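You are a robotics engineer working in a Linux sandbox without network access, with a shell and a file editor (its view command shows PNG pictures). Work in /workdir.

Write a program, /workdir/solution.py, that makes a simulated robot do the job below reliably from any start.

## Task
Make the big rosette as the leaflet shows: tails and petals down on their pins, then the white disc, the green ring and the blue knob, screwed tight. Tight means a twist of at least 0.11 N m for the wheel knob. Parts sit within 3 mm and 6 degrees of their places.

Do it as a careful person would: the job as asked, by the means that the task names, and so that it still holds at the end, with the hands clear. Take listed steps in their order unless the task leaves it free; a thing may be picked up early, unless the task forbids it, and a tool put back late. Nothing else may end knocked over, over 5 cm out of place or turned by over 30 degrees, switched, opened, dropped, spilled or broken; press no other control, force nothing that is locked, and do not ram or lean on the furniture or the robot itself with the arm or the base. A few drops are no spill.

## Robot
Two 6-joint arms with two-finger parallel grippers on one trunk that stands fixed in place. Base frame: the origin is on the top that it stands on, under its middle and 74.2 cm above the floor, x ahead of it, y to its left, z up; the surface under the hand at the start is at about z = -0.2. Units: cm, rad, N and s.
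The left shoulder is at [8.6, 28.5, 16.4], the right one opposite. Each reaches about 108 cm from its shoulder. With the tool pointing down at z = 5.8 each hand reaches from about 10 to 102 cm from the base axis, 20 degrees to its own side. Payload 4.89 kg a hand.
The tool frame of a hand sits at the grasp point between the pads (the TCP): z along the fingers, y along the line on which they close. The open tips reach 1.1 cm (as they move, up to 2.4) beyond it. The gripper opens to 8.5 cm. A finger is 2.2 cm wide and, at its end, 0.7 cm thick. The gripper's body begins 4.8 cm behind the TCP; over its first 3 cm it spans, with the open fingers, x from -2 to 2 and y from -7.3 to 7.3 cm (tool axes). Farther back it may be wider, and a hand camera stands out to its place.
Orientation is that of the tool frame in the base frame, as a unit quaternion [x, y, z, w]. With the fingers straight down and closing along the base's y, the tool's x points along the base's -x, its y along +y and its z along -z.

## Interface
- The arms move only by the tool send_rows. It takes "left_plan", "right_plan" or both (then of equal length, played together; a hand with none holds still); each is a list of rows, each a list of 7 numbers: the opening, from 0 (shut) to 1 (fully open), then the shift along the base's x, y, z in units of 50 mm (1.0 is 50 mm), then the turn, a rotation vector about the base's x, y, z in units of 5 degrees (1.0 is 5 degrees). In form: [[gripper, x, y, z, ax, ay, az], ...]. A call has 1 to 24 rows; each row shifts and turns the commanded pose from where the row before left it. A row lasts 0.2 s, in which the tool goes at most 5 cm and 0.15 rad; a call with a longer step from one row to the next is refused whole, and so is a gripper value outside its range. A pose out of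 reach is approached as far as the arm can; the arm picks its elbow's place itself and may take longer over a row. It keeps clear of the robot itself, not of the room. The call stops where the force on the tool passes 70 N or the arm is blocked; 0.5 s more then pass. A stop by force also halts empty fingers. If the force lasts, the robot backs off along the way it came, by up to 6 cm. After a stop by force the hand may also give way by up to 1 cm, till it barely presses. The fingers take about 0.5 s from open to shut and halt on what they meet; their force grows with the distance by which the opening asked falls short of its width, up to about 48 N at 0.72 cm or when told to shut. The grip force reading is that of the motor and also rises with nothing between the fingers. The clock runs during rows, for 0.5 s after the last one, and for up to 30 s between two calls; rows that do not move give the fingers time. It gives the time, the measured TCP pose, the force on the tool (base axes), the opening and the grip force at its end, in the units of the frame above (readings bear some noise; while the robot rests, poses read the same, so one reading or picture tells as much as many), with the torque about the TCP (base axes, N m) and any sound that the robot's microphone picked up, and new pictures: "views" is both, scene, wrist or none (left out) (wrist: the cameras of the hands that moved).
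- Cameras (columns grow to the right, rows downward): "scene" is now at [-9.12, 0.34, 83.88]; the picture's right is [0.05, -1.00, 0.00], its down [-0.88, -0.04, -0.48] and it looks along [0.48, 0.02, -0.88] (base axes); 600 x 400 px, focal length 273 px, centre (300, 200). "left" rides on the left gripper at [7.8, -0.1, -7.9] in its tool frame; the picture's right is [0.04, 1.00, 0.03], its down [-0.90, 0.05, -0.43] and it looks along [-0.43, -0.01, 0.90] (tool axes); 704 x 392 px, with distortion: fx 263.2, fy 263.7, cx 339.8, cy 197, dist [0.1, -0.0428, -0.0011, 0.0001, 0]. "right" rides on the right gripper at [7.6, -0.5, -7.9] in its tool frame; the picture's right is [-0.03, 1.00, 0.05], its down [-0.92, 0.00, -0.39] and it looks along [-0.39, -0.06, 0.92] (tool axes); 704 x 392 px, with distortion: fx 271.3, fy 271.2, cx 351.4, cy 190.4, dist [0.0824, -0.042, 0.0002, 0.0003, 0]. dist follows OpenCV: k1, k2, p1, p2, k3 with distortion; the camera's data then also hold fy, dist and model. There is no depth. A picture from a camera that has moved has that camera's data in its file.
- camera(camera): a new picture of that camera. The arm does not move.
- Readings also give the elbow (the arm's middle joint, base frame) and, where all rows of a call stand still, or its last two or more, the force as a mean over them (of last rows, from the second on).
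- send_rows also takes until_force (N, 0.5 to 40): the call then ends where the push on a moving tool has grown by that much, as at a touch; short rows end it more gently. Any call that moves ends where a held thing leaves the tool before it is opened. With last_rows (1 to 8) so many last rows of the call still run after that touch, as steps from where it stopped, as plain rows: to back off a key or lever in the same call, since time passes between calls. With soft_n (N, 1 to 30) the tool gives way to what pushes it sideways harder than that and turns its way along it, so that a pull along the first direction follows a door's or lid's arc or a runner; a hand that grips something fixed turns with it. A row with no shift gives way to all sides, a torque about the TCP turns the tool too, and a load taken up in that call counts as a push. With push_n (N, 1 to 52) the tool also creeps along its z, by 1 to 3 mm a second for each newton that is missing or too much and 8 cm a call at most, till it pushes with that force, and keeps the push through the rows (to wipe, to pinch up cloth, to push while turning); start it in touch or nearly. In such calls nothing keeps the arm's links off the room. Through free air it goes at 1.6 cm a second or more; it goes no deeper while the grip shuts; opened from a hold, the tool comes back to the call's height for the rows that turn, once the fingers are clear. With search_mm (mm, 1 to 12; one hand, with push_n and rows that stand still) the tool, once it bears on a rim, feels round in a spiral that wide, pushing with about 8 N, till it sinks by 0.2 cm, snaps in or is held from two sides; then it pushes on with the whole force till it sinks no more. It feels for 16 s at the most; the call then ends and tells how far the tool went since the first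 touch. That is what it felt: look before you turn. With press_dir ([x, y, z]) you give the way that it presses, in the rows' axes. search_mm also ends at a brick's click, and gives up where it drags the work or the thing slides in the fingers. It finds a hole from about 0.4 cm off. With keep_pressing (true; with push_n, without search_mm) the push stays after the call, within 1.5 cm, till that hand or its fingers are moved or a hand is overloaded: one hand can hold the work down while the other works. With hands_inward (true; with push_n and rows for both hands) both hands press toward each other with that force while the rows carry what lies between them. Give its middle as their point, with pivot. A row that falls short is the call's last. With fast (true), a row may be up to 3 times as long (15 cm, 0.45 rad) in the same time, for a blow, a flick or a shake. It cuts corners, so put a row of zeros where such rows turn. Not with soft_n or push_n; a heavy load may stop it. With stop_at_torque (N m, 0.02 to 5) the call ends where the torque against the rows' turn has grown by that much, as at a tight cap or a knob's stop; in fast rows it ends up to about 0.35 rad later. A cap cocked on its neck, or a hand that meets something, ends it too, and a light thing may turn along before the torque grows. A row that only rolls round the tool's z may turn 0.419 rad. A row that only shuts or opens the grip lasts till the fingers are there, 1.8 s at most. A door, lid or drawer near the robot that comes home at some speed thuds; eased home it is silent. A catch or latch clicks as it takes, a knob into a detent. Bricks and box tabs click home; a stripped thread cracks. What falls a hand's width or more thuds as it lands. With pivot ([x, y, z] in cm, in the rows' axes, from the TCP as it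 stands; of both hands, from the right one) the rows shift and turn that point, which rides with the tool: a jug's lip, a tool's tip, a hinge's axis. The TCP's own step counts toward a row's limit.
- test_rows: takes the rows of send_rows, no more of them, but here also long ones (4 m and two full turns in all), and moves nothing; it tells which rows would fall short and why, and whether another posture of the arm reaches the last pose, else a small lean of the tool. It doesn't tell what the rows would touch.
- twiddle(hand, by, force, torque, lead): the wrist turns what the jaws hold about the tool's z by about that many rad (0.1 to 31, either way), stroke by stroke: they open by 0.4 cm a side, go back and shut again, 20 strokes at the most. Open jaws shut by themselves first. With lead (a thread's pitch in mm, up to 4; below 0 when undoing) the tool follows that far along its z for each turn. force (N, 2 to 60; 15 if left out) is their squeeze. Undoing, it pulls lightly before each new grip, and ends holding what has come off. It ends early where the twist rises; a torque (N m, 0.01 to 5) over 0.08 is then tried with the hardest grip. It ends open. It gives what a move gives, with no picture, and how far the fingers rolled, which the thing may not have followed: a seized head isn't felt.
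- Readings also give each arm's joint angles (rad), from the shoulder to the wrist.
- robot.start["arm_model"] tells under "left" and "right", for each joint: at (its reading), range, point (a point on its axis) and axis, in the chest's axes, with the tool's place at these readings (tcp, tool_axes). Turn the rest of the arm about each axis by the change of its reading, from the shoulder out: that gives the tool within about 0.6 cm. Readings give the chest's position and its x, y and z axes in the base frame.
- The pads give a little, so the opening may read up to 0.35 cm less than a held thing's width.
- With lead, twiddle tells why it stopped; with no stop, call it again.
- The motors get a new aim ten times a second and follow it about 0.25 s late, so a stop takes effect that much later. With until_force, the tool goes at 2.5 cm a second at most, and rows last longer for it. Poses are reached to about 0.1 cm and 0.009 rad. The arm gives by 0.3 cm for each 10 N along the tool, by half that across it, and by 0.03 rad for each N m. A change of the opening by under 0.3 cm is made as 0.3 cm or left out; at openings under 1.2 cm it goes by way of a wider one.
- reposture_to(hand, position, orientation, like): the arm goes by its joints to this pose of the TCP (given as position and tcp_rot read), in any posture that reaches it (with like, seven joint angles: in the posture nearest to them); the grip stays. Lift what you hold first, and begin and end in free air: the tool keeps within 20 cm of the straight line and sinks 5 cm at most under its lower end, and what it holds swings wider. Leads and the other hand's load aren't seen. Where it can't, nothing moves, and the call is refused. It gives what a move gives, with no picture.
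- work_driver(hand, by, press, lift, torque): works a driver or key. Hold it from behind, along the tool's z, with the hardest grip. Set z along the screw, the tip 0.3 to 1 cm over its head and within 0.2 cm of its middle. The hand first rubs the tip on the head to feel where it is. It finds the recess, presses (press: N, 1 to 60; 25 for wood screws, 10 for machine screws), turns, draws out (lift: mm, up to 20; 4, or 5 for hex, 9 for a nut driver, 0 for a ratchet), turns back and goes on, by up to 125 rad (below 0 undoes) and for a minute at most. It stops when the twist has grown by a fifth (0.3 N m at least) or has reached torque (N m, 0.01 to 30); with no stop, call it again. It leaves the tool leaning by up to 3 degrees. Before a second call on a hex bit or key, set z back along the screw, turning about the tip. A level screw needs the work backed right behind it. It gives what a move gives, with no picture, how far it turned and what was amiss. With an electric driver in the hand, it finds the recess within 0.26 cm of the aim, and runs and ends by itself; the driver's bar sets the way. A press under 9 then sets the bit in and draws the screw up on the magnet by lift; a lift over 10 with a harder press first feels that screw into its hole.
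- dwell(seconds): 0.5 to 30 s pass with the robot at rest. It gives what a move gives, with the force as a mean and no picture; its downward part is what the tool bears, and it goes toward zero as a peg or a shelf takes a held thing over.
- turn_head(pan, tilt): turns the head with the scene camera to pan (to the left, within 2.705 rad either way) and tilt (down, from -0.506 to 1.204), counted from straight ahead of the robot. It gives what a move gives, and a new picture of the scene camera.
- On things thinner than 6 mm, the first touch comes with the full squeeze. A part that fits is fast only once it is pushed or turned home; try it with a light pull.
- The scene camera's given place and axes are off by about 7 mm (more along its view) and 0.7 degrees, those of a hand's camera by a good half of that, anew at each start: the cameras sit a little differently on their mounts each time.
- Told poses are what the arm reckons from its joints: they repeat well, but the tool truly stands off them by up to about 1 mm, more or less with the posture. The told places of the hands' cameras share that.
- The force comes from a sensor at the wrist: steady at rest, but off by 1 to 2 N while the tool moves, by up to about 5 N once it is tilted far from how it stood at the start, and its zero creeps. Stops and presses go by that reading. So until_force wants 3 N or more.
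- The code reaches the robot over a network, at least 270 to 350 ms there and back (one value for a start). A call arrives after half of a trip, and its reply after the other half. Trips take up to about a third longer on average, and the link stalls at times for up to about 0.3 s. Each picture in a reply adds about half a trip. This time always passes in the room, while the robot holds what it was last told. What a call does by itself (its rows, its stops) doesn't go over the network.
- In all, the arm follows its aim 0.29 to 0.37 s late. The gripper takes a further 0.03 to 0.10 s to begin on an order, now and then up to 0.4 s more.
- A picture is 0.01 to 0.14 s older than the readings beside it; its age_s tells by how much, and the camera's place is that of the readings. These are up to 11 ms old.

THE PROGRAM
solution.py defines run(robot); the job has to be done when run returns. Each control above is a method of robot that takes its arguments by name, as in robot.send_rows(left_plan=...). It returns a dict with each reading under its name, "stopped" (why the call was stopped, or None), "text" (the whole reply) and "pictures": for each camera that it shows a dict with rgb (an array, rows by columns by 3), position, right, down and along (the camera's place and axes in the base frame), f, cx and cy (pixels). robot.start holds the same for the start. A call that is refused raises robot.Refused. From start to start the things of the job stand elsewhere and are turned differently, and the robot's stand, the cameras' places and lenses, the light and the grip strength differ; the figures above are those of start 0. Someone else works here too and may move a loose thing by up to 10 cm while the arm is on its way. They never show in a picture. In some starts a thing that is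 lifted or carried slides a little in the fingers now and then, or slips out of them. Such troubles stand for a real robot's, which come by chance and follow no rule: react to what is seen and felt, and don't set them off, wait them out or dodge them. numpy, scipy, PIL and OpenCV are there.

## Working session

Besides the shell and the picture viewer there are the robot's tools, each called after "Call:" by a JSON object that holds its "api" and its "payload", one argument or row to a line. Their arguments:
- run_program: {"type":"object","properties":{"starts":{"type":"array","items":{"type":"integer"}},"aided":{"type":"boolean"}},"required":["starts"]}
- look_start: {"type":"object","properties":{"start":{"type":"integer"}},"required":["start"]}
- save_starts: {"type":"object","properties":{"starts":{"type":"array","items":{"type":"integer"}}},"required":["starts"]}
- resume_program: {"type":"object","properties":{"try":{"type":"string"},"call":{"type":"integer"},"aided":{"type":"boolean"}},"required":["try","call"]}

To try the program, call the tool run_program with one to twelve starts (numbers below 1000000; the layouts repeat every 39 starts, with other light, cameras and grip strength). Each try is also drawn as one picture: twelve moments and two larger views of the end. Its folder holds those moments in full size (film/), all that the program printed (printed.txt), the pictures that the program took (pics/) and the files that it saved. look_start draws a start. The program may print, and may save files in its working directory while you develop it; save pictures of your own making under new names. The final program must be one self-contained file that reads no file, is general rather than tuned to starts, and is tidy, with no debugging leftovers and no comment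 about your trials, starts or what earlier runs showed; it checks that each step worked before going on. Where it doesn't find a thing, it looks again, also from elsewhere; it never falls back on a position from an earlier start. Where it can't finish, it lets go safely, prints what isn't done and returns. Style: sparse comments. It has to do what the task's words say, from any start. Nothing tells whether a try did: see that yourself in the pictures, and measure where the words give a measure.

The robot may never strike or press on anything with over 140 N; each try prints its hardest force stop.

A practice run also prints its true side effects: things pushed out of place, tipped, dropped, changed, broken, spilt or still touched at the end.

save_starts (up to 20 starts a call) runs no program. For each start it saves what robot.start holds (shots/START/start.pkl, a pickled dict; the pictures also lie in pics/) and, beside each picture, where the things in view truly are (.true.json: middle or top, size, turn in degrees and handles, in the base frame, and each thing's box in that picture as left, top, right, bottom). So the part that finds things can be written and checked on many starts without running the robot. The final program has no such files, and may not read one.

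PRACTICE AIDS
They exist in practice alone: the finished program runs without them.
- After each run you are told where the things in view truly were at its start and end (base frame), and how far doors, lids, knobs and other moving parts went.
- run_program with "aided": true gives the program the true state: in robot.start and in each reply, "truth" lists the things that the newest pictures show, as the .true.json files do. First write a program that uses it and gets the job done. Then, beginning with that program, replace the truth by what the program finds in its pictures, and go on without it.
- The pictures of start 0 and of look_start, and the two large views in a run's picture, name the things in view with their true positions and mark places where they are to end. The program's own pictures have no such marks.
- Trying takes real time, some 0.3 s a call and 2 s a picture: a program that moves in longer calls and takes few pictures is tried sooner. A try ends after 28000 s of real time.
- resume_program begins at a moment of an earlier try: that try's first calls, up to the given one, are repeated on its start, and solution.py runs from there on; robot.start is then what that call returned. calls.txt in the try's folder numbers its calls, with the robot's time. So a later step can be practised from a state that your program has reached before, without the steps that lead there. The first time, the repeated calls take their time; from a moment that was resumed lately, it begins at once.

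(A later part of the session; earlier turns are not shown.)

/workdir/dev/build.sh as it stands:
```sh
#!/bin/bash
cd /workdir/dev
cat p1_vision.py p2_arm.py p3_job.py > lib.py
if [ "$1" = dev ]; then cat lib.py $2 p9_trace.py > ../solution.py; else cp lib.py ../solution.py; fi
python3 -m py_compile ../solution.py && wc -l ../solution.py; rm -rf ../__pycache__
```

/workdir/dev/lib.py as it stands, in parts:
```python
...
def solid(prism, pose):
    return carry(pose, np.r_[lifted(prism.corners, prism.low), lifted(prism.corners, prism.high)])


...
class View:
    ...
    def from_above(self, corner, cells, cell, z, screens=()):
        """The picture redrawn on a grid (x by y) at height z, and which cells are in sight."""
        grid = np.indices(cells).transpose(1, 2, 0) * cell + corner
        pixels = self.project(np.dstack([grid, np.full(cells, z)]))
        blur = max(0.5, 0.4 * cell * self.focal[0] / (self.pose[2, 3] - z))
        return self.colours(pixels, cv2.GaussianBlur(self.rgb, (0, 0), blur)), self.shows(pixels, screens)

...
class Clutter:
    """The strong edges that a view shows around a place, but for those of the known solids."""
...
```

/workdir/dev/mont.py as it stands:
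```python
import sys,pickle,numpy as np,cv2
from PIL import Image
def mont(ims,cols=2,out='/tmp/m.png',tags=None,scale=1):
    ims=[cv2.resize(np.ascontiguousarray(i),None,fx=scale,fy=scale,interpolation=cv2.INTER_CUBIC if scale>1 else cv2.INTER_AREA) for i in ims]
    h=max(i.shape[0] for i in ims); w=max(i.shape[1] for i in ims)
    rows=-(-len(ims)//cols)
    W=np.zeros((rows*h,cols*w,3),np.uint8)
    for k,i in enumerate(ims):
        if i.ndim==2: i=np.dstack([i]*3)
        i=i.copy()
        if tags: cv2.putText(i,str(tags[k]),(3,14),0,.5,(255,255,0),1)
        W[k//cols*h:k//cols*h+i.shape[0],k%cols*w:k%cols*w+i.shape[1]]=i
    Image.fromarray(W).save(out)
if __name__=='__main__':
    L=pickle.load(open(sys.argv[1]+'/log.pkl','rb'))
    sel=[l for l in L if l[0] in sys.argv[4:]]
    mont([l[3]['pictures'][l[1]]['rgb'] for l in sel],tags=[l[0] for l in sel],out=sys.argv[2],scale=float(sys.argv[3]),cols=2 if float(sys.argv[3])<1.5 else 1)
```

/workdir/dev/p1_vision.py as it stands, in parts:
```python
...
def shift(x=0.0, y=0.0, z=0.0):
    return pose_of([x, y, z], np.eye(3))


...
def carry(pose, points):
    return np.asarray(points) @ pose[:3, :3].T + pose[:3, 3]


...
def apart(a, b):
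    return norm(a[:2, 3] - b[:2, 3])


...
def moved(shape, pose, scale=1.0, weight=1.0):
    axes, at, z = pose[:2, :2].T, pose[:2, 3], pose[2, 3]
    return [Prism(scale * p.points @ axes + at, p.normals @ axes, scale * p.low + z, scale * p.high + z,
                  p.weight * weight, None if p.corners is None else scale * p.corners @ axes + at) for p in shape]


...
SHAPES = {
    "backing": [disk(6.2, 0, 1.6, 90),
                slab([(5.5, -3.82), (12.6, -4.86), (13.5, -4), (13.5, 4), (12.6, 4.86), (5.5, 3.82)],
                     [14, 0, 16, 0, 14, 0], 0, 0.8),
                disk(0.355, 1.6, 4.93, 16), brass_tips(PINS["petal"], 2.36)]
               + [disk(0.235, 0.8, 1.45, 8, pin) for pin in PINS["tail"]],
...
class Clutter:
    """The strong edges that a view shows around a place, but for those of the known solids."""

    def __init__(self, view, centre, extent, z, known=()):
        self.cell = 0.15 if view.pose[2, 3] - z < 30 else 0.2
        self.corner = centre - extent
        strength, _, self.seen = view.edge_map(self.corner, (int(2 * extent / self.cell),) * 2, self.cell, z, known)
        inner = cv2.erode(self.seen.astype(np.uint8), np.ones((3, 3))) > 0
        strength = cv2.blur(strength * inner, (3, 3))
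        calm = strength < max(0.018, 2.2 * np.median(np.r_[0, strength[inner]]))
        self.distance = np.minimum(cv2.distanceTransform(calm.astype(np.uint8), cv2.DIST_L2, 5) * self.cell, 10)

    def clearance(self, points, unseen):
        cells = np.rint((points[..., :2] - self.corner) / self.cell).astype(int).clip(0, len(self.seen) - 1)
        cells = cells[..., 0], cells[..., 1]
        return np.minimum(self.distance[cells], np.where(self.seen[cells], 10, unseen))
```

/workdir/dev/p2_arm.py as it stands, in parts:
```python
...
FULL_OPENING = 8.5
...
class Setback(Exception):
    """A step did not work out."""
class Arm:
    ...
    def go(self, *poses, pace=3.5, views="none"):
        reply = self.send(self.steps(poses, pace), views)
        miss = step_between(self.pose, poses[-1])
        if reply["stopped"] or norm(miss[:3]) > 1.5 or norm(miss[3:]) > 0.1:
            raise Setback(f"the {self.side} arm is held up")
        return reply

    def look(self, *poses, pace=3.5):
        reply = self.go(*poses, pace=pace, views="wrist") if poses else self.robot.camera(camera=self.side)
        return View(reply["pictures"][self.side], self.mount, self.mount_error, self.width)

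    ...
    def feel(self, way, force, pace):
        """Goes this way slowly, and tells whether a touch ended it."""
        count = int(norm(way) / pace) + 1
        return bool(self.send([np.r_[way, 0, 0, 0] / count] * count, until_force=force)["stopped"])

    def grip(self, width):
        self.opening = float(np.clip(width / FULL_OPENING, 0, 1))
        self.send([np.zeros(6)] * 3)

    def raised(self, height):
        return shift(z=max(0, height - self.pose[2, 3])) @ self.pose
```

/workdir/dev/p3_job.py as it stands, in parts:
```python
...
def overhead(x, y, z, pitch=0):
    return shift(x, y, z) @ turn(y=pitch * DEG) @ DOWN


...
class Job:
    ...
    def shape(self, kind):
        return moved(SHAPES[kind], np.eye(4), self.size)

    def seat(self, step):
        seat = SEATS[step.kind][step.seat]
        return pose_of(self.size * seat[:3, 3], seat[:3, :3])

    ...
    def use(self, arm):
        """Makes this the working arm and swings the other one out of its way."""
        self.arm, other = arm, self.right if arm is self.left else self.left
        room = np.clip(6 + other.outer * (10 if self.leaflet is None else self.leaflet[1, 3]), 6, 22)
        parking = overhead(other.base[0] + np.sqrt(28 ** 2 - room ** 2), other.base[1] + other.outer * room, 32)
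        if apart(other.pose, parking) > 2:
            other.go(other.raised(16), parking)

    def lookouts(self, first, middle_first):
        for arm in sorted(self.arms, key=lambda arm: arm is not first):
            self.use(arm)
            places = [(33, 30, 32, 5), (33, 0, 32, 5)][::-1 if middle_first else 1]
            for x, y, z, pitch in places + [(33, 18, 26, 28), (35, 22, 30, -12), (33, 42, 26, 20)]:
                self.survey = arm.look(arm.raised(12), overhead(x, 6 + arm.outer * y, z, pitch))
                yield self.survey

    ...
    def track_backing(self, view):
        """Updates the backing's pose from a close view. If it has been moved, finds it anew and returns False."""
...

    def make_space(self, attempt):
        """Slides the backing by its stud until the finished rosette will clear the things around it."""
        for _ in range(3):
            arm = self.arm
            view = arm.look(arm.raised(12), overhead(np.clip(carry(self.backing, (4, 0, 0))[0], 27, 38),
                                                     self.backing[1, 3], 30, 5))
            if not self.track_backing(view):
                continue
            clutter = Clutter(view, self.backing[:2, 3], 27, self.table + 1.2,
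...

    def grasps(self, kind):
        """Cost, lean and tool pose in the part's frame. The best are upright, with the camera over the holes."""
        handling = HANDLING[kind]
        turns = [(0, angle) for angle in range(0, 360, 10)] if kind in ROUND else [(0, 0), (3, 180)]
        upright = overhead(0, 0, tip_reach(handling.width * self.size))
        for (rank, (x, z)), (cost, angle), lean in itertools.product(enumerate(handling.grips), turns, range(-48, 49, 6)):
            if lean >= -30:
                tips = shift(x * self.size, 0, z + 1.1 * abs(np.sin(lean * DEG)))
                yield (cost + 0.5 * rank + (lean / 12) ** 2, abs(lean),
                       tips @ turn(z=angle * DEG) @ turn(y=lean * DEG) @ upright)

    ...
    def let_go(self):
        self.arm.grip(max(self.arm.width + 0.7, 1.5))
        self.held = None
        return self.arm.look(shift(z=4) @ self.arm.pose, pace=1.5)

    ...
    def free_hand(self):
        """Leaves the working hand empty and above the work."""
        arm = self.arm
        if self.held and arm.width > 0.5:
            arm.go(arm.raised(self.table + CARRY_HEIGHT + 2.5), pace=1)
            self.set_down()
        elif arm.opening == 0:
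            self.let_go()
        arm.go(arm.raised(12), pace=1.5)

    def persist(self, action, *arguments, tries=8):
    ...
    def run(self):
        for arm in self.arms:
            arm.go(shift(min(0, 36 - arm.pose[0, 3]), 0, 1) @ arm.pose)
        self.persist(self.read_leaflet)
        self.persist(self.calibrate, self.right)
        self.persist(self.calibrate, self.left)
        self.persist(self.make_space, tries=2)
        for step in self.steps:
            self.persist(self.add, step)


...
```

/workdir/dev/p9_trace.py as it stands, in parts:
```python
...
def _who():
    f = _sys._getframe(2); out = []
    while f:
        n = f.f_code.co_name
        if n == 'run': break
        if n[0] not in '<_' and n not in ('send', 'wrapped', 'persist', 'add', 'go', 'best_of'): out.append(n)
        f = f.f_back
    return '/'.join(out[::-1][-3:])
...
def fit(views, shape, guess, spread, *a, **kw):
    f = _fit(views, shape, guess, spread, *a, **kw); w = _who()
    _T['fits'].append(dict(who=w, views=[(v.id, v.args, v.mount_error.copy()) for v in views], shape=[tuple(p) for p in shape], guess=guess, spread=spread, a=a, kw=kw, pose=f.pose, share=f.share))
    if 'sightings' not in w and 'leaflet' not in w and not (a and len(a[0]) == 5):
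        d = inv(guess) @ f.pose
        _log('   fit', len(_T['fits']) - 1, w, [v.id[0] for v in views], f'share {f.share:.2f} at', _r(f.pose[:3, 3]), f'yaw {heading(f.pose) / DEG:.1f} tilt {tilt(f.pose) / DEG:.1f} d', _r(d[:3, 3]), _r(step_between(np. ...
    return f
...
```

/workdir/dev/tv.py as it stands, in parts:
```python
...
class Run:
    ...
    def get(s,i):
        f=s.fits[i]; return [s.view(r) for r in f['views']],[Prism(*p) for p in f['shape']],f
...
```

```bash
cd /workdir && sed -n '/^1[6-9] /,/^24 /p' runs/008_start6/trace.txt | cut -c1-330 | head -12; echo; grep -A22 -m1 "make_space" runs/008_start19/trace.txt | cut -c1-170; ids=$(grep "fit .*make_space" runs/008_start19/trace.txt | awk '{print $2}' | head -4); python3 dev/tv.py 008_start19 1 0 $ids
```

```text
16 t41 calibrate/look r  p [23.99, 20.22, 8.45] w 8.53 F [0.7, -0.1, -0.5] M [0.03, 0.1, 0.0] 
17 calibrate/can_go every row is in reach
18 t45 calibrate/look r  p [22.27, 17.13, 8.47] w 8.53 F [0.2, 0.2, 0.1] M [-0.01, 0.03, 0.01] 
19 calibrate/can_go right hand would fall short: row 2, 3 (row 2: the arm would meet the other arm; short by 2.7 cm and 0.0 rad; no clear posture reaches the last pose from here; it does with the tool turned by [0.052, 0
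   cal [8, 10, 12, 14, 16, 18] share 0.88 size 1.0194 [26.79, 16.44, -0.57] 19.7 [-0.041, 0.599, -0.165, 0.002, -0.002, -0.0]
20 t47 calibrate/use r  p [22.26, 17.1, 11.09] w 8.53 F [0.3, -0.2, -0.6] M [0.02, 0.04, -0.01] {'right hand out of reach, approached as far as the arm can': 'row 2 (row 2: the arm would meet the other arm; short by 2.4 cm and 0.0 rad)'}
21 t48 calibrate/use r  p [22.34, 16.33, 11.27] w 8.53 F [0.2, 0.3, -0.2] M [-0.04, 0.04, 0.02] {'right hand out of reach, approached as far as the arm can': 'row 1 (row 1: the arm would meet the other arm; short by 1.7 cm and 0.087 rad)'}
!! SETBACK the right arm is held up
22 t50 free_hand l  p [25.5, 62.1, 31.99] w 8.53 F [-0.6, -0.3, -0.3] M [0.04, -0.12, 0.0] 
23 t51 calibrate/use r  p [22.35, 16.34, 11.28] w 8.53 F [0.1, 0.4, 0.0] M [-0.06, 0.04, 0.01] {'right hand out of reach, approached as far as the arm can': 'row 1 (row 1: the arm would meet the other arm; short by 2.4 cm and 0.0 rad)'}
24 t52 calibrate/use r  p [22.35, 16.34, 11.28] w 8.53 F [0.1, 0.5, -0.2] M [-0.07, 0.04, 0.01] {'right hand out of reach, approached as far as the arm can': 'row 1 (row 1: the arm would meet the other arm; short by 2.5 cm and 0.14 rad)'}

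38 t86 make_space/look l  p [37.6, 6.6, 30.04] w 8.52 F [0.0, -0.4, 0.1] M [0.05, 0.0, -0.01] 
   fit 49 track_backing/fit_or_search/fit_or_search [38] share 0.88 at [37.94, 6.57, -0.81] yaw 94.5 tilt 0.0 d [0.05, 0.03, -0.01] [-0.0, 0.0, 0.1]
39 t89 make_space/look l  p [37.97, 6.54, 8.88] w 2.52 F [0.2, -0.5, 0.4] M [0.06, 0.04, 0.02] 
   fit 50 track_backing/fit_or_search/fit_or_search [39] share 0.98 at [38.0, 6.5, -0.82] yaw 94.5 tilt 0.0 d [-0.08, -0.05, -0.01] [0.0, -0.0, -0.0]
40 t91 make_space l  p [37.96, 6.53, 7.05] w 2.52 F [0.3, -0.6, 0.6] M [0.07, 0.04, 0.02] 
41 t94 make_space/feel l {'until_force': 5} p [37.99, 6.5, 4.77] w 2.52 F [-0.6, -0.2, 0.4] M [0.02, -0.08, 0.02] 
42 t96 make_space/grip l  p [37.99, 6.5, 4.78] w 0.67 F [-0.5, -0.2, 0.8] M [0.04, 0.02, 0.0] 
43 t101 make_space/feel l {'until_force': 12} p [36.02, 2.62, 4.88] w 0.67 F [0.9, -0.1, 0.0] M [-0.01, 0.13, 0.01] 
44 t102 make_space/grip l  p [36.03, 2.6, 4.99] w 2.47 F [0.7, -0.2, 0.4] M [0.02, 0.11, 0.0] 
45 t104 make_space l  p [36.02, 2.56, 12.0] w 2.47 F [0.0, -0.3, -0.4] M [0.05, 0.0, -0.01] 
46 t108 make_space/look l  p [37.67, 6.57, 29.99] w 8.52 F [0.4, -0.5, -0.1] M [0.07, 0.05, -0.02] 
   fit 51 track_backing/fit_or_search/fit_or_search [46] share 0.18 at [37.48, 6.36, -0.82] yaw 96.0 tilt 0.0 d [-0.09, 0.52, 0.0] [0.0, 0.0, 1.5]
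   WIDE 61 share 0.32 at [36.0, 5.06, -0.81] d [-1.28, 2.1, 0.01] [-0.0, 0.0, 0.3]
47 t111 track_backing/look_over/look l  p [43.01, 6.47, 20.99] w 8.52 F [-0.6, -0.3, 1.1] M [0.03, -0.09, 0.01] 
   fit 64 make_space/track_backing/spot_backing [47] share 1.00 at [36.0, 2.66, -0.81] yaw 95.3 tilt 0.0 d [-0.22, 0.01, 0.01] [0.0, 0.0, 0.9]
   fit 65 make_space/track_backing/spot_backing [47] share 0.36 at [48.19, -17.55, -1.67] yaw -171.7 tilt 0.0 d [-0.0, 1.24, -0.85] [-0.0, -0.0, -0.5]
   fit 66 make_space/track_backing/spot_backing [47] share 0.26 at [37.63, -19.06, -1.48] yaw 12.6 tilt 0.0 d [-0.04, -0.95, -0.65] [0.0, -0.0, 2.1]
   fit 67 make_space/track_backing/spot_backing [47] share 0.31 at [30.56, -19.77, -0.57] yaw 15.8 tilt 0.0 d [-0.08, -0.14, 0.25] [-0.0, -0.0, 1.8]
48 t113 track_backing/look_over/look l  p [40.98, 2.7, 14.97] w 8.52 F [0.1, 0.0, -0.1] M [0.0, 0.01, 0.02] 
   fit 68 make_space/track_backing [48] share 0.98 at [36.01, 2.66, -0.82] yaw 95.2 tilt 0.0 d [-0.0, -0.0, 0.0] [-0.0, -0.0, -0.0]
49 t116 make_space/look l  p [35.61, 2.61, 30.04] w 8.52 F [-0.1, 0.0, 0.2] M [0.0, -0.02, -0.02] 
   fit 69 track_backing/fit_or_search/fit_or_search [49] share 0.85 at [35.95, 2.68, -0.83] yaw 95.3 tilt 0.0 d [0.02, 0.05, -0.01] [-0.0, 0.0, 0.0]
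50 t119 make_space/look l  p [36.0, 2.74, 8.81] w 2.45 F [0.2, -0.2, 0.3] M [0.03, 0.03, 0.01] 
```

View /tmp/m.png

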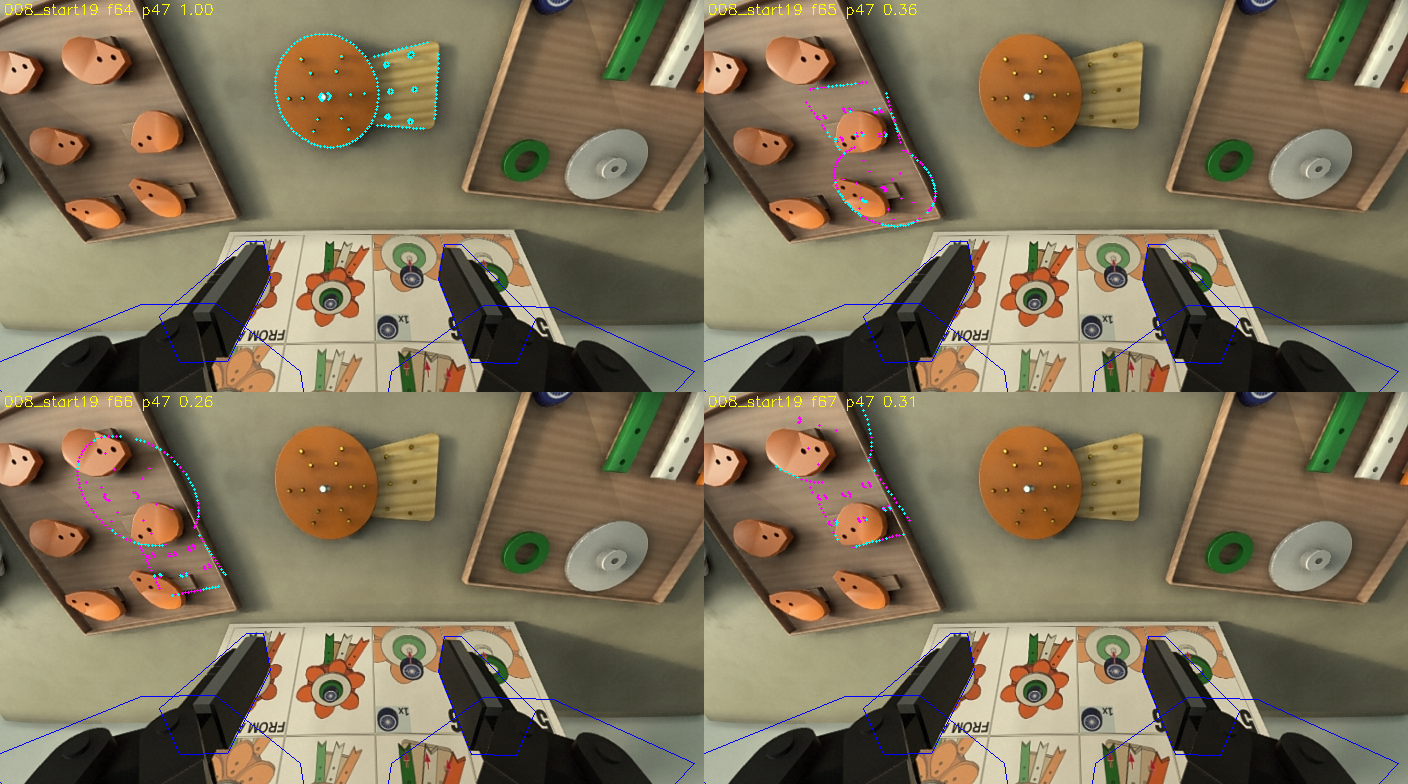

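```bash
cd /workdir && cat > dev/t9.py <<'E'
from tv import *
ims=[]
for r in ('008_start19','008_start11'):
    R=Run(r)
    for i,f in enumerate(R.fits):
        if f.get('chosen') and f['share']>.6 and R.calls[f['views'][0][0][0]][2]['left_position'][2]>29:
            (v,),sh,_=R.get(i)
            C=Clutter(v,f['pose'][:2,3],27,f['pose'][2,3]+1.2,[solid(p,f['pose']) for p in sh[:3]]); col,_=v.from_above(C.corner,C.seen.shape,C.cell,f['pose'][2,3]+1.2); col=np.clip(col*110/col.mean(),0,255).astype(np.uint8)
            col[C.distance==0]=(255,0,0); col[~C.seen]//=2; ims.append(col[::-1,::-1])
mont(ims[:6],3,scale=1.6)
E
python3 dev/t9.py
```

```text
(no output)
```

View /tmp/m.png

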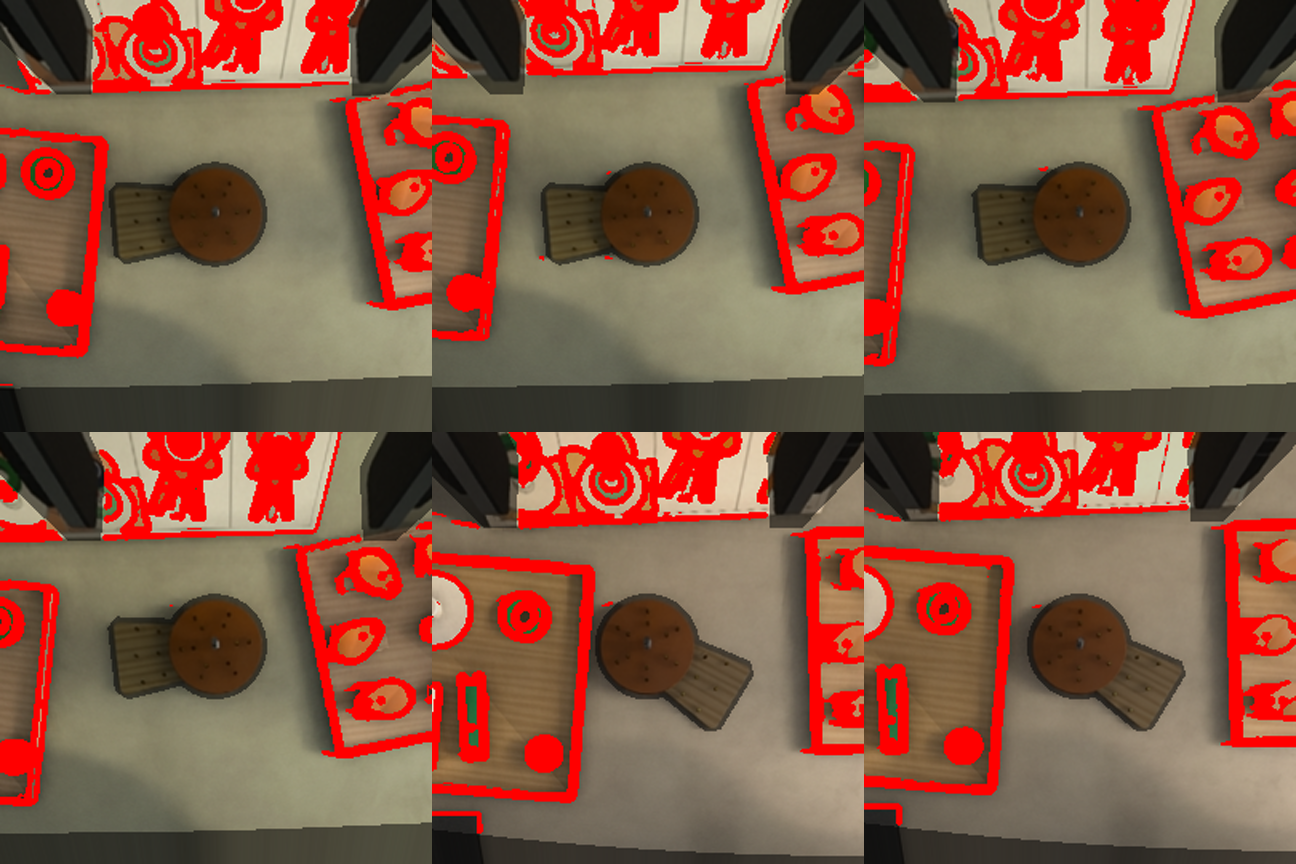

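```bash
cd /workdir && python3 - <<'E'
s=open('dev/p1_vision.py').read()
s=s.replace('''but for those of the known solids."""

    def __init__(self, view, centre, extent, z, known=()):''','''but for known solids and specks (area in cm2)."""

    def __init__(self, view, centre, extent, z, known=(), faint=0.018, speck=0.0):''')
s=s.replace('''        calm = strength < max(0.018, 2.2 * np.median(np.r_[0, strength[inner]]))
''','''        busy = strength > max(faint, 2.2 * np.median(np.r_[0, strength[inner]]))
        labels = cv2.connectedComponents(busy.astype(np.uint8))[1]
        calm = ~busy | (np.bincount(labels.ravel())[labels] * self.cell ** 2 < speck)
''')
open('dev/p1_vision.py','w').write(s)
s=open('dev/p3_job.py').read()
a=s.index('        self.arm, other = arm'); b=s.index('    def lookouts')
s=s[:a]+'''        other = self.right if arm is self.left else self.left
        parking = overhead(44, 54 * other.outer, 19)
        if apart(other.pose, parking) > 2:
            other.go(other.raised(10), overhead(38, 35 * other.outer, 21), parking)
        self.arm = arm

'''+s[b:]
s=s.replace("arm.raised(12), overhead(x, 6","arm.raised(10), overhead(x, 6")
a=s.index('    def make_space'); b=s.index('    def grasps')
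s=s[:a]+'''    def way_to_room(self, view):
        """How the backing has to be shifted for the finished rosette to clear the things around it."""
        clutter = Clutter(view, self.backing[:2, 3], 27, self.table + 1.2,
                          [solid(prism, self.backing) for prism in self.shape("backing")[:3]], 0.024, 4)
        parts = [moved(SHAPES[step.kind], self.backing @ self.seat(step), self.size)[0] for step in self.steps]
        edge = np.vstack([np.r_[part.points, part.corners] for part in parts])
        needed = np.where(norm(edge - self.backing[:2, 3], axis=1) > 10, 0.9, 0.3)
        ways = np.mgrid[-8:8.1:0.5, -8:8.1:0.5].reshape(2, -1).T
        spare = (clutter.clearance(edge + ways[:, None], 10) - needed).min(1)
        if spare[len(ways) // 2] >= 0 or spare.max() < 0:
            return np.zeros(2)
        return ways[np.argmax(np.minimum(spare, 0.7) - 0.15 * norm(ways, axis=1) - 2 * (spare < 0))]

    def make_room(self, attempt):
        """Slides the backing by its stud where that is needed."""
        arm = self.arm
        for _ in range(4):
            arm.opening = 1.0
            x, y, _ = carry(self.backing, (4, 0, 0))
            view = arm.look(arm.raised(10), overhead(np.clip(x, 26, 38), y, 30, 5))
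            if not self.track_backing(view):
                continue
            way = self.way_to_room(view)
            if not way.any():
                return
            arm.opening = 2.5 / FULL_OPENING
            if self.track_backing(arm.look(overhead(*self.backing[:2, 3], self.table + 9.5))):
                arm.go(overhead(*self.backing[:2, 3], self.table + 7.8))
                if arm.feel((0, 0, -2.3), 5, 0.2):
                    raise Setback("the stud cannot be taken")
                arm.grip(0)
                start = arm.pose
                arm.feel((*way, 0.1), 12, 0.25)
                self.backing = shift(*(arm.pose - start)[:2, 3]) @ self.backing
                self.track_backing(self.let_go())

'''+s[b:]
s=s.replace("self.persist(self.make_space, tries=2)","self.persist(self.make_room)")
s=s.replace('''        arm.go(arm.raised(12), pace=1.5)
''','''        arm.go(arm.raised(9), pace=1.5)
''')
s=s.replace("max(self.arm.width + 0.7, 1.5)","max(self.arm.width + 0.7, 2)")
open('dev/p3_job.py','w').write(s)
s=open('dev/p9_trace.py').read()
s=s.replace("'go', 'best_of')","'go', 'best_of', 'fit_or_search')").replace("'leaflet' not in w","'leaflet' not in w and 'spot_' not in w")
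open('dev/p9_trace.py','w').write(s)
E
dev/build.sh dev
```

```text
1103 ../solution.py
```

Call:
{"api": "run_program", "payload": {
  "starts": [19,6,11],
  "aided": true
}}

```text
start 19: the program ran to its end; ended at 617 s after 256 calls; force stops 0; side effects: rosette knob is still touched; picture: runs/009_start19/film.png
truly, at the start (base frame, cm): rosette backing middle [37.7, 10.0, 1.5], turned -175.0 degrees; rosette petal middle [33.6, -20.9, 0.6], turned -82.0 degrees; rosette petal middle [34.6, -30.6, 0.6], turned -78.0 degrees; rosette petal middle [40.9, -17.3, 0.6], turned 124.0 degrees; rosette petal middle [42.6, -29.0, 0.6], turned -78.0 degrees; rosette petal middle [49.2, -19.7, 0.6], turned 45.0 degrees; rosette petal middle [51.5, -28.4, 0.6], turned 74.0 degrees; rosette tail middle [29.8, 45.6, 0.7], turned 175.0 degrees; rosette tail middle [29.3, 39.9, 0.7], turned 175.0 degrees; rosette tail middle [28.8, 34.3, 0.7], turned 175.0 degrees; rosette disc middle [43.7, 38.1, 0.4], turned 43.0 degrees; rosette ring middle [43.2, 27.6, 0.1], turned -137.0 degrees; wheel knob middle [26.3, 25.1, 0.3], turned 167.0 degrees; petal tray middle [41.6, -23.9, -0.2], turned -78.0 degrees; big rosette leaflet middle [64.0, 8.7, 12.4], turned -88.0 degrees; rosette parts tray middle [35.2, 35.5, -0.1], turned -95.0 degrees
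truly, at the end (base frame, cm): rosette backing middle [37.6, 5.8, 1.5], turned -175.0 degrees; rosette petal middle [37.4, 7.3, 1.1], turned 95.0 degrees; rosette petal middle [33.4, 4.5, 1.1], turned 154.0 degrees; rosette petal middle [42.3, 0.3, 1.0], turned -28.0 degrees; rosette petal middle [33.8, -0.5, 1.1], turned -147.0 degrees; rosette petal middle [38.2, -2.5, 1.0], turned -88.0 degrees; rosette petal middle [41.9, 5.2, 1.0], turned 35.0 degrees; rosette tail middle [40.6, 13.5, 0.3], turned 81.0 degrees; rosette tail middle [36.9, 13.7, 0.3], turned 95.0 degrees; rosette tail middle [33.2, 12.9, 0.3], turned 109.0 degrees; rosette disc middle [37.9, 2.4, 2.2], turned -70.0 degrees; rosette ring middle [37.7, 2.5, 2.4], turned 122.0 degrees; wheel knob middle [37.9, 2.4, 4.2], turned -3.0 degrees; white t-shirt middle [43.5, -48.0, 2.3], its own corners (two of the hem, then the upper outer ends) [[35.6, -48.7, -0.7], [42.8, -47.6, -0.7], [48.8, -57.6, -0.8], [37.8, -40.4, -0.8]], the middle of its top edge [52.0, -50.0, -0.4], 20% lying open; big rosette leaflet middle [64.0, 8.7, 12.4], turned -88.0 degrees; petal tray middle [41.6, -23.9, -0.2], turned -78.0 degrees
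calls 256 cpu 17

start 6: the program ran to its end; ended at 766 s after 329 calls; force stops 1, the hardest at 70 N; side effects: rosette tray b is still touched; rosette knob is still touched; picture: runs/009_start6/film.png
truly, at the start (base frame, cm): rosette backing middle [30.2, 17.6, 1.8], turned 110.0 degrees; rosette petal middle [28.3, -13.6, 0.9], turned -58.0 degrees; rosette petal middle [26.7, -23.4, 0.9], turned 175.0 degrees; rosette petal middle [35.4, -11.1, 0.9], turned 90.0 degrees; rosette petal middle [34.9, -23.2, 0.9], turned -93.0 degrees; rosette petal middle [43.2, -12.6, 0.9], turned -93.0 degrees; rosette petal middle [42.6, -23.7, 0.9], turned -93.0 degrees; rosette tail middle [31.6, 50.9, 0.9], turned -178.0 degrees; rosette tail middle [31.8, 45.2, 0.9], turned -178.0 degrees; rosette tail middle [31.9, 39.6, 0.9], turned -178.0 degrees; rosette disc middle [46.0, 46.8, 0.6], turned 97.0 degrees; rosette ring middle [44.2, 32.3, 0.3], turned 29.0 degrees; big rosette leaflet middle [62.1, 13.3, 12.6], turned -96.0 degrees; petal tray middle [35.2, -17.7, 0.1], turned -93.0 degrees; rosette parts tray middle [38.2, 41.5, 0.1], turned -88.0 degrees
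truly, at the end (base frame, cm): rosette backing middle [30.2, 15.2, 1.8], turned 109.0 degrees; rosette petal middle [30.7, 10.6, 1.4], turned -42.0 degrees; rosette petal middle [21.9, 12.5, 1.4], turned -161.0 degrees; rosette petal middle [25.8, 9.0, 1.4], turned -102.0 degrees; rosette petal middle [31.7, 15.8, 1.4], turned 20.0 degrees; rosette petal middle [23.0, 17.5, 1.4], turned 138.0 degrees; rosette petal middle [27.8, 19.2, 1.4], turned 79.0 degrees; rosette tail middle [38.9, 14.0, 0.5], turned 5.0 degrees; rosette tail middle [38.2, 17.9, 0.5], turned 19.0 degrees; rosette tail middle [36.4, 21.4, 0.5], turned 32.0 degrees; rosette disc middle [26.7, 14.1, 2.5], turned -23.0 degrees; rosette ring middle [26.7, 14.1, 2.8], turned -163.0 degrees; wheel knob middle [41.9, 35.0, 0.8], turned 164.0 degrees; rosette parts tray middle [40.1, 41.1, 0.0], turned -87.0 degrees; white t-shirt middle [34.5, -42.1, 2.5], its own corners (two of the hem, then the upper outer ends) [[26.6, -41.8, -0.5], [33.9, -41.7, -0.5], [38.5, -52.4, -0.5], [29.8, -33.9, -0.5]], the middle of its top edge [42.7, -45.2, -0.1], 20% lying open; big rosette leaflet middle [62.4, 13.1, 12.6], turned -96.0 degrees
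@ 262 something is in the way beside the knob
@ 271 the knob needs another grip
@ 288 the knob needs another grip
@ 300 the knob has been moved
@ 307 the left arm is held up
@ 318 something is in the way beside the knob
@ 319 the left arm is held up
@ 329 something is in the way beside the knob
something is in the way beside the knob
calls 329 cpu 26

start 11: the program ran to its end; ended at 702 s after 281 calls; force stops 0; side effects: rosette knob is still touched; picture: runs/009_start11/film.png
truly, at the start (base frame, cm): rosette backing middle [35.3, 7.7, 1.8], turned -31.0 degrees; rosette petal middle [29.3, -16.6, 1.0], turned -89.0 degrees; rosette petal middle [29.6, -26.8, 1.0], turned -89.0 degrees; rosette petal middle [37.4, -14.6, 1.0], turned -79.0 degrees; rosette petal middle [38.1, -26.6, 1.0], turned -89.0 degrees; rosette petal middle [46.8, -17.3, 1.0], turned 82.0 degrees; rosette petal middle [46.7, -26.3, 1.0], turned -89.0 degrees; rosette tail middle [27.7, 44.2, 1.1], turned 176.0 degrees; rosette tail middle [27.2, 38.1, 1.1], turned 176.0 degrees; rosette tail middle [28.5, 32.2, 1.1], turned 3.0 degrees; rosette disc middle [41.8, 37.8, 0.7], turned -75.0 degrees; rosette ring middle [41.0, 26.1, 0.4], turned -84.0 degrees; wheel knob middle [23.7, 23.6, 0.6], turned 0.0 degrees; big rosette leaflet middle [63.1, 10.0, 12.8], turned -88.0 degrees; rosette parts tray middle [33.6, 33.4, 0.2], turned -94.0 degrees; petal tray middle [38.0, -21.5, 0.2], turned -89.0 degrees
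truly, at the end (base frame, cm): rosette backing middle [35.0, 6.3, 1.8], turned -31.0 degrees; rosette petal middle [31.8, 9.4, 1.4], turned 178.0 degrees; rosette petal middle [34.2, 5.0, 1.4], turned -121.0 degrees; rosette petal middle [39.4, 13.5, 1.4], turned 58.0 degrees; rosette petal middle [34.4, 13.6, 1.4], turned 119.0 degrees; rosette petal middle [39.1, 4.9, 1.4], turned -62.0 degrees; rosette petal middle [41.7, 9.1, 1.4], turned -2.0 degrees; rosette tail middle [27.8, 1.8, 0.6], turned -135.0 degrees; rosette tail middle [30.8, -0.6, 0.6], turned -121.0 degrees; rosette tail middle [34.3, -2.0, 0.6], turned -107.0 degrees; rosette disc middle [36.7, 9.3, 2.5], turned 175.0 degrees; rosette ring middle [36.7, 9.3, 2.8], turned -174.0 degrees; wheel knob middle [36.8, 9.3, 4.5], turned -2.0 degrees; white t-shirt middle [43.2, -47.0, 2.7], its own corners (two of the hem, then the upper outer ends) [[35.3, -47.8, -0.4], [42.5, -46.6, -0.4], [48.5, -56.6, -0.4], [37.4, -39.5, -0.4]], the middle of its top edge [51.7, -48.9, 0.0], 20% lying open; big rosette leaflet middle [63.1, 10.0, 12.8], turned -88.0 degrees; rosette parts tray middle [33.6, 33.4, 0.2], turned -95.0 degrees
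@ 259 the knob needs another grip
calls 281 cpu 21
```

```bash
cd /workdir && wc -l dev/*.py && cat dev/build.sh && cat dev/p2_arm.py
```

```text
    33 dev/base0.py
    57 dev/base1.py
    29 dev/dv.py
    59 dev/geo.py
  1027 dev/lib.py
    17 dev/mont.py
   463 dev/p1_vision.py
   128 dev/p2_arm.py
   436 dev/p3_job.py
    17 dev/p4_collect.py
    76 dev/p9_trace.py
     9 dev/t1.py
    21 dev/t2.py
    45 dev/t3.py
    36 dev/t4.py
    24 dev/t5.py
    11 dev/t6.py
    23 dev/t7.py
    11 dev/t8.py
    10 dev/t9.py
    47 dev/tv.py
  2579 total
#!/bin/bash
cd /workdir/dev
cat p1_vision.py p2_arm.py p3_job.py > lib.py
if [ "$1" = dev ]; then cat lib.py $2 p9_trace.py > ../solution.py; else cp lib.py ../solution.py; fi
python3 -m py_compile ../solution.py && wc -l ../solution.py; rm -rf ../__pycache__


DOWN = turn(y=np.pi)
FULL_OPENING = 8.5
ROW_UNITS = np.array([5.0] * 3 + [5 * DEG] * 3)
FINEST_STEP = np.array([0.1] * 3 + [0.5 * DEG] * 3)
# Corners of the finger tips, the gripper's body, the camera and the wrist, in the tool frame.
HAND = np.array([(x, side * y, z) for xs, y, z in (((-1.1, 1.1), 4, 2.4), ((-2, 2), 6.5, -4.8), ((10.5,), 3, -7),
                                                  ((-5, 5), 5, -14), ((-6, 6), 6, -24))
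                 for x in xs for side in (-1, 1)])


class Setback(Exception):
    """A step did not work out."""


class Arm:
    def __init__(self, robot, side):
        self.robot, self.side = robot, side
        model = robot.start["arm_model"][side]
        joints = np.array(model["point"])
        self.base = joints[0] + robot.start["chest position"]
        self.offset = (joints[5] - joints[0]) @ model["axis"][1]
        self.outer = np.sign(self.base[1])
        self.opening = 1.0
        self.note(robot.start)
        self.mount = inv(self.pose) @ told_pose(robot.start["pictures"][side])
        self.mount_error = np.zeros(6)

    def note(self, reply):
        position, rotation, self.width, self.force, self.moment = (
            np.array(reply[f"{self.side}_{name}"], float)
            for name in ("position", "tcp_rot", "grip_width", "wrist_force", "moment"))
        self.pose = pose_of(position, Rotation.from_quat(rotation).as_matrix())
        return reply

    def posture(self, pose):
        """The distance from shoulder to wrist and the roll of the last joint at this pose of the tool."""
        wrist = carry(pose, (0, 0, -24.2)) - self.base
        swing = np.arctan2(wrist[1], wrist[0]) - np.arcsin(np.clip(self.offset / norm(wrist[:2]), -1, 1))
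        across = np.array([-np.sin(swing), np.cos(swing), 0])
        inward = np.cross(across, pose[:3, 2])
        inward /= norm(inward)
        return norm(wrist + 10 * inward - self.offset * across), np.arctan2(inward @ pose[:3, 1], inward @ pose[:3, 0])

    def reaches(self, pose):
        span, roll = self.posture(pose)
        return 15.7 < span < 79 and abs(roll) < 2.94

    def between(self, start, end, share):
        """A pose on the way that bends round the arm's base and never rolls through the wrist's end stop."""
        position, along = ((1 - share) * start + share * end)[:3, [3, 2]].T
        least = min(26, *(norm(pose[:2, 3] - self.base[:2]) for pose in (start, end)))
        outward = position[:2] - self.base[:2]
        position[:2] = self.base[:2] + outward * max(1, least / norm(outward))
        along = along / norm(along)
        across = np.cross([1, 0, 0], along) / norm(along[1:])
        pose = pose_of(position, np.c_[np.cross(across, along), across, along])
        roll = (1 - share) * self.posture(start)[1] + share * self.posture(end)[1]
        return pose @ turn(z=self.posture(pose)[1] - roll)

    def steps(self, poses, pace):
        steps = []
        for start, end in zip([self.pose, *poses], poses):
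            for count in itertools.count(1):
                way = [self.between(start, end, share) for share in np.linspace(0, 1, count + 1)]
                leg = np.array([step_between(a, b) for a, b in zip(way, way[1:])])
                if norm(leg[:, :3], axis=1).max() <= pace and norm(leg[:, 3:], axis=1).max() <= 0.145:
                    break
            steps += [*leg, np.zeros(6)]
        return steps

    def plan(self, steps):
        return {self.side + "_plan": [[self.opening, *(step / ROW_UNITS).tolist()] for step in steps]}

    def can_go(self, *poses):
        steps = np.array(self.steps(poses, 4))
        merged = [group.sum(0) for group in np.array_split(steps, min(len(steps), 24))]
        return not any("short" in key for key in self.robot.test_rows(**self.plan(merged)))

    def send(self, steps, views="none", **options):
        for first in range(0, len(steps), 24):
            reply = self.note(self.robot.send_rows(**self.plan(steps[first:first + 24]), **options,
                                                   views=views if first + 24 >= len(steps) else "none"))
            if reply["stopped"]:
                break
        return reply

    def go(self, *poses, pace=3.5, views="none"):
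        reply = self.send(self.steps(poses, pace), views)
        miss = step_between(self.pose, poses[-1])
        if reply["stopped"] or norm(miss[:3]) > 1.5 or norm(miss[3:]) > 0.1:
            raise Setback(f"the {self.side} arm is held up")
        return reply

    def look(self, *poses, pace=3.5):
        reply = self.go(*poses, pace=pace, views="wrist") if poses else self.robot.camera(camera=self.side)
        return View(reply["pictures"][self.side], self.mount, self.mount_error, self.width)

    def settle(self, goal, points):
        """The arm moves in whole steps: takes those that bring the points (tool frame) right over their goal."""
        def miss(step):
            return (carry(goal, points) - carry(stepped(self.pose, step * FINEST_STEP), points))[:, :2]

        def cost(step):
            return norm(miss(step), axis=1).max() + 0.008 * norm(step[3:] - wanted) ** 2 + 0.02 * step.any()

        for _ in range(3):
            wanted = (step_between(self.pose, goal) / FINEST_STEP)[3:]
            choices = [np.r_[0, 0, 0, np.rint(wanted) + trim] for trim in itertools.product((0, -1, 1), repeat=3)]
            for step in choices:
                step[:2] = np.rint(miss(step).mean(0) / FINEST_STEP[:2])
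            step = min([np.zeros(6), *choices], key=cost)
            if not step.any():
                return
            self.send([step * FINEST_STEP, np.zeros(6)])

    def feel(self, way, force, pace):
        """Goes this way slowly, and tells whether a touch ended it."""
        count = int(norm(way) / pace) + 1
        return bool(self.send([np.r_[way, 0, 0, 0] / count] * count, until_force=force)["stopped"])

    def grip(self, width):
        self.opening = float(np.clip(width / FULL_OPENING, 0, 1))
        self.send([np.zeros(6)] * 3)

    def raised(self, height):
        return shift(z=max(0, height - self.pose[2, 3])) @ self.pose
```

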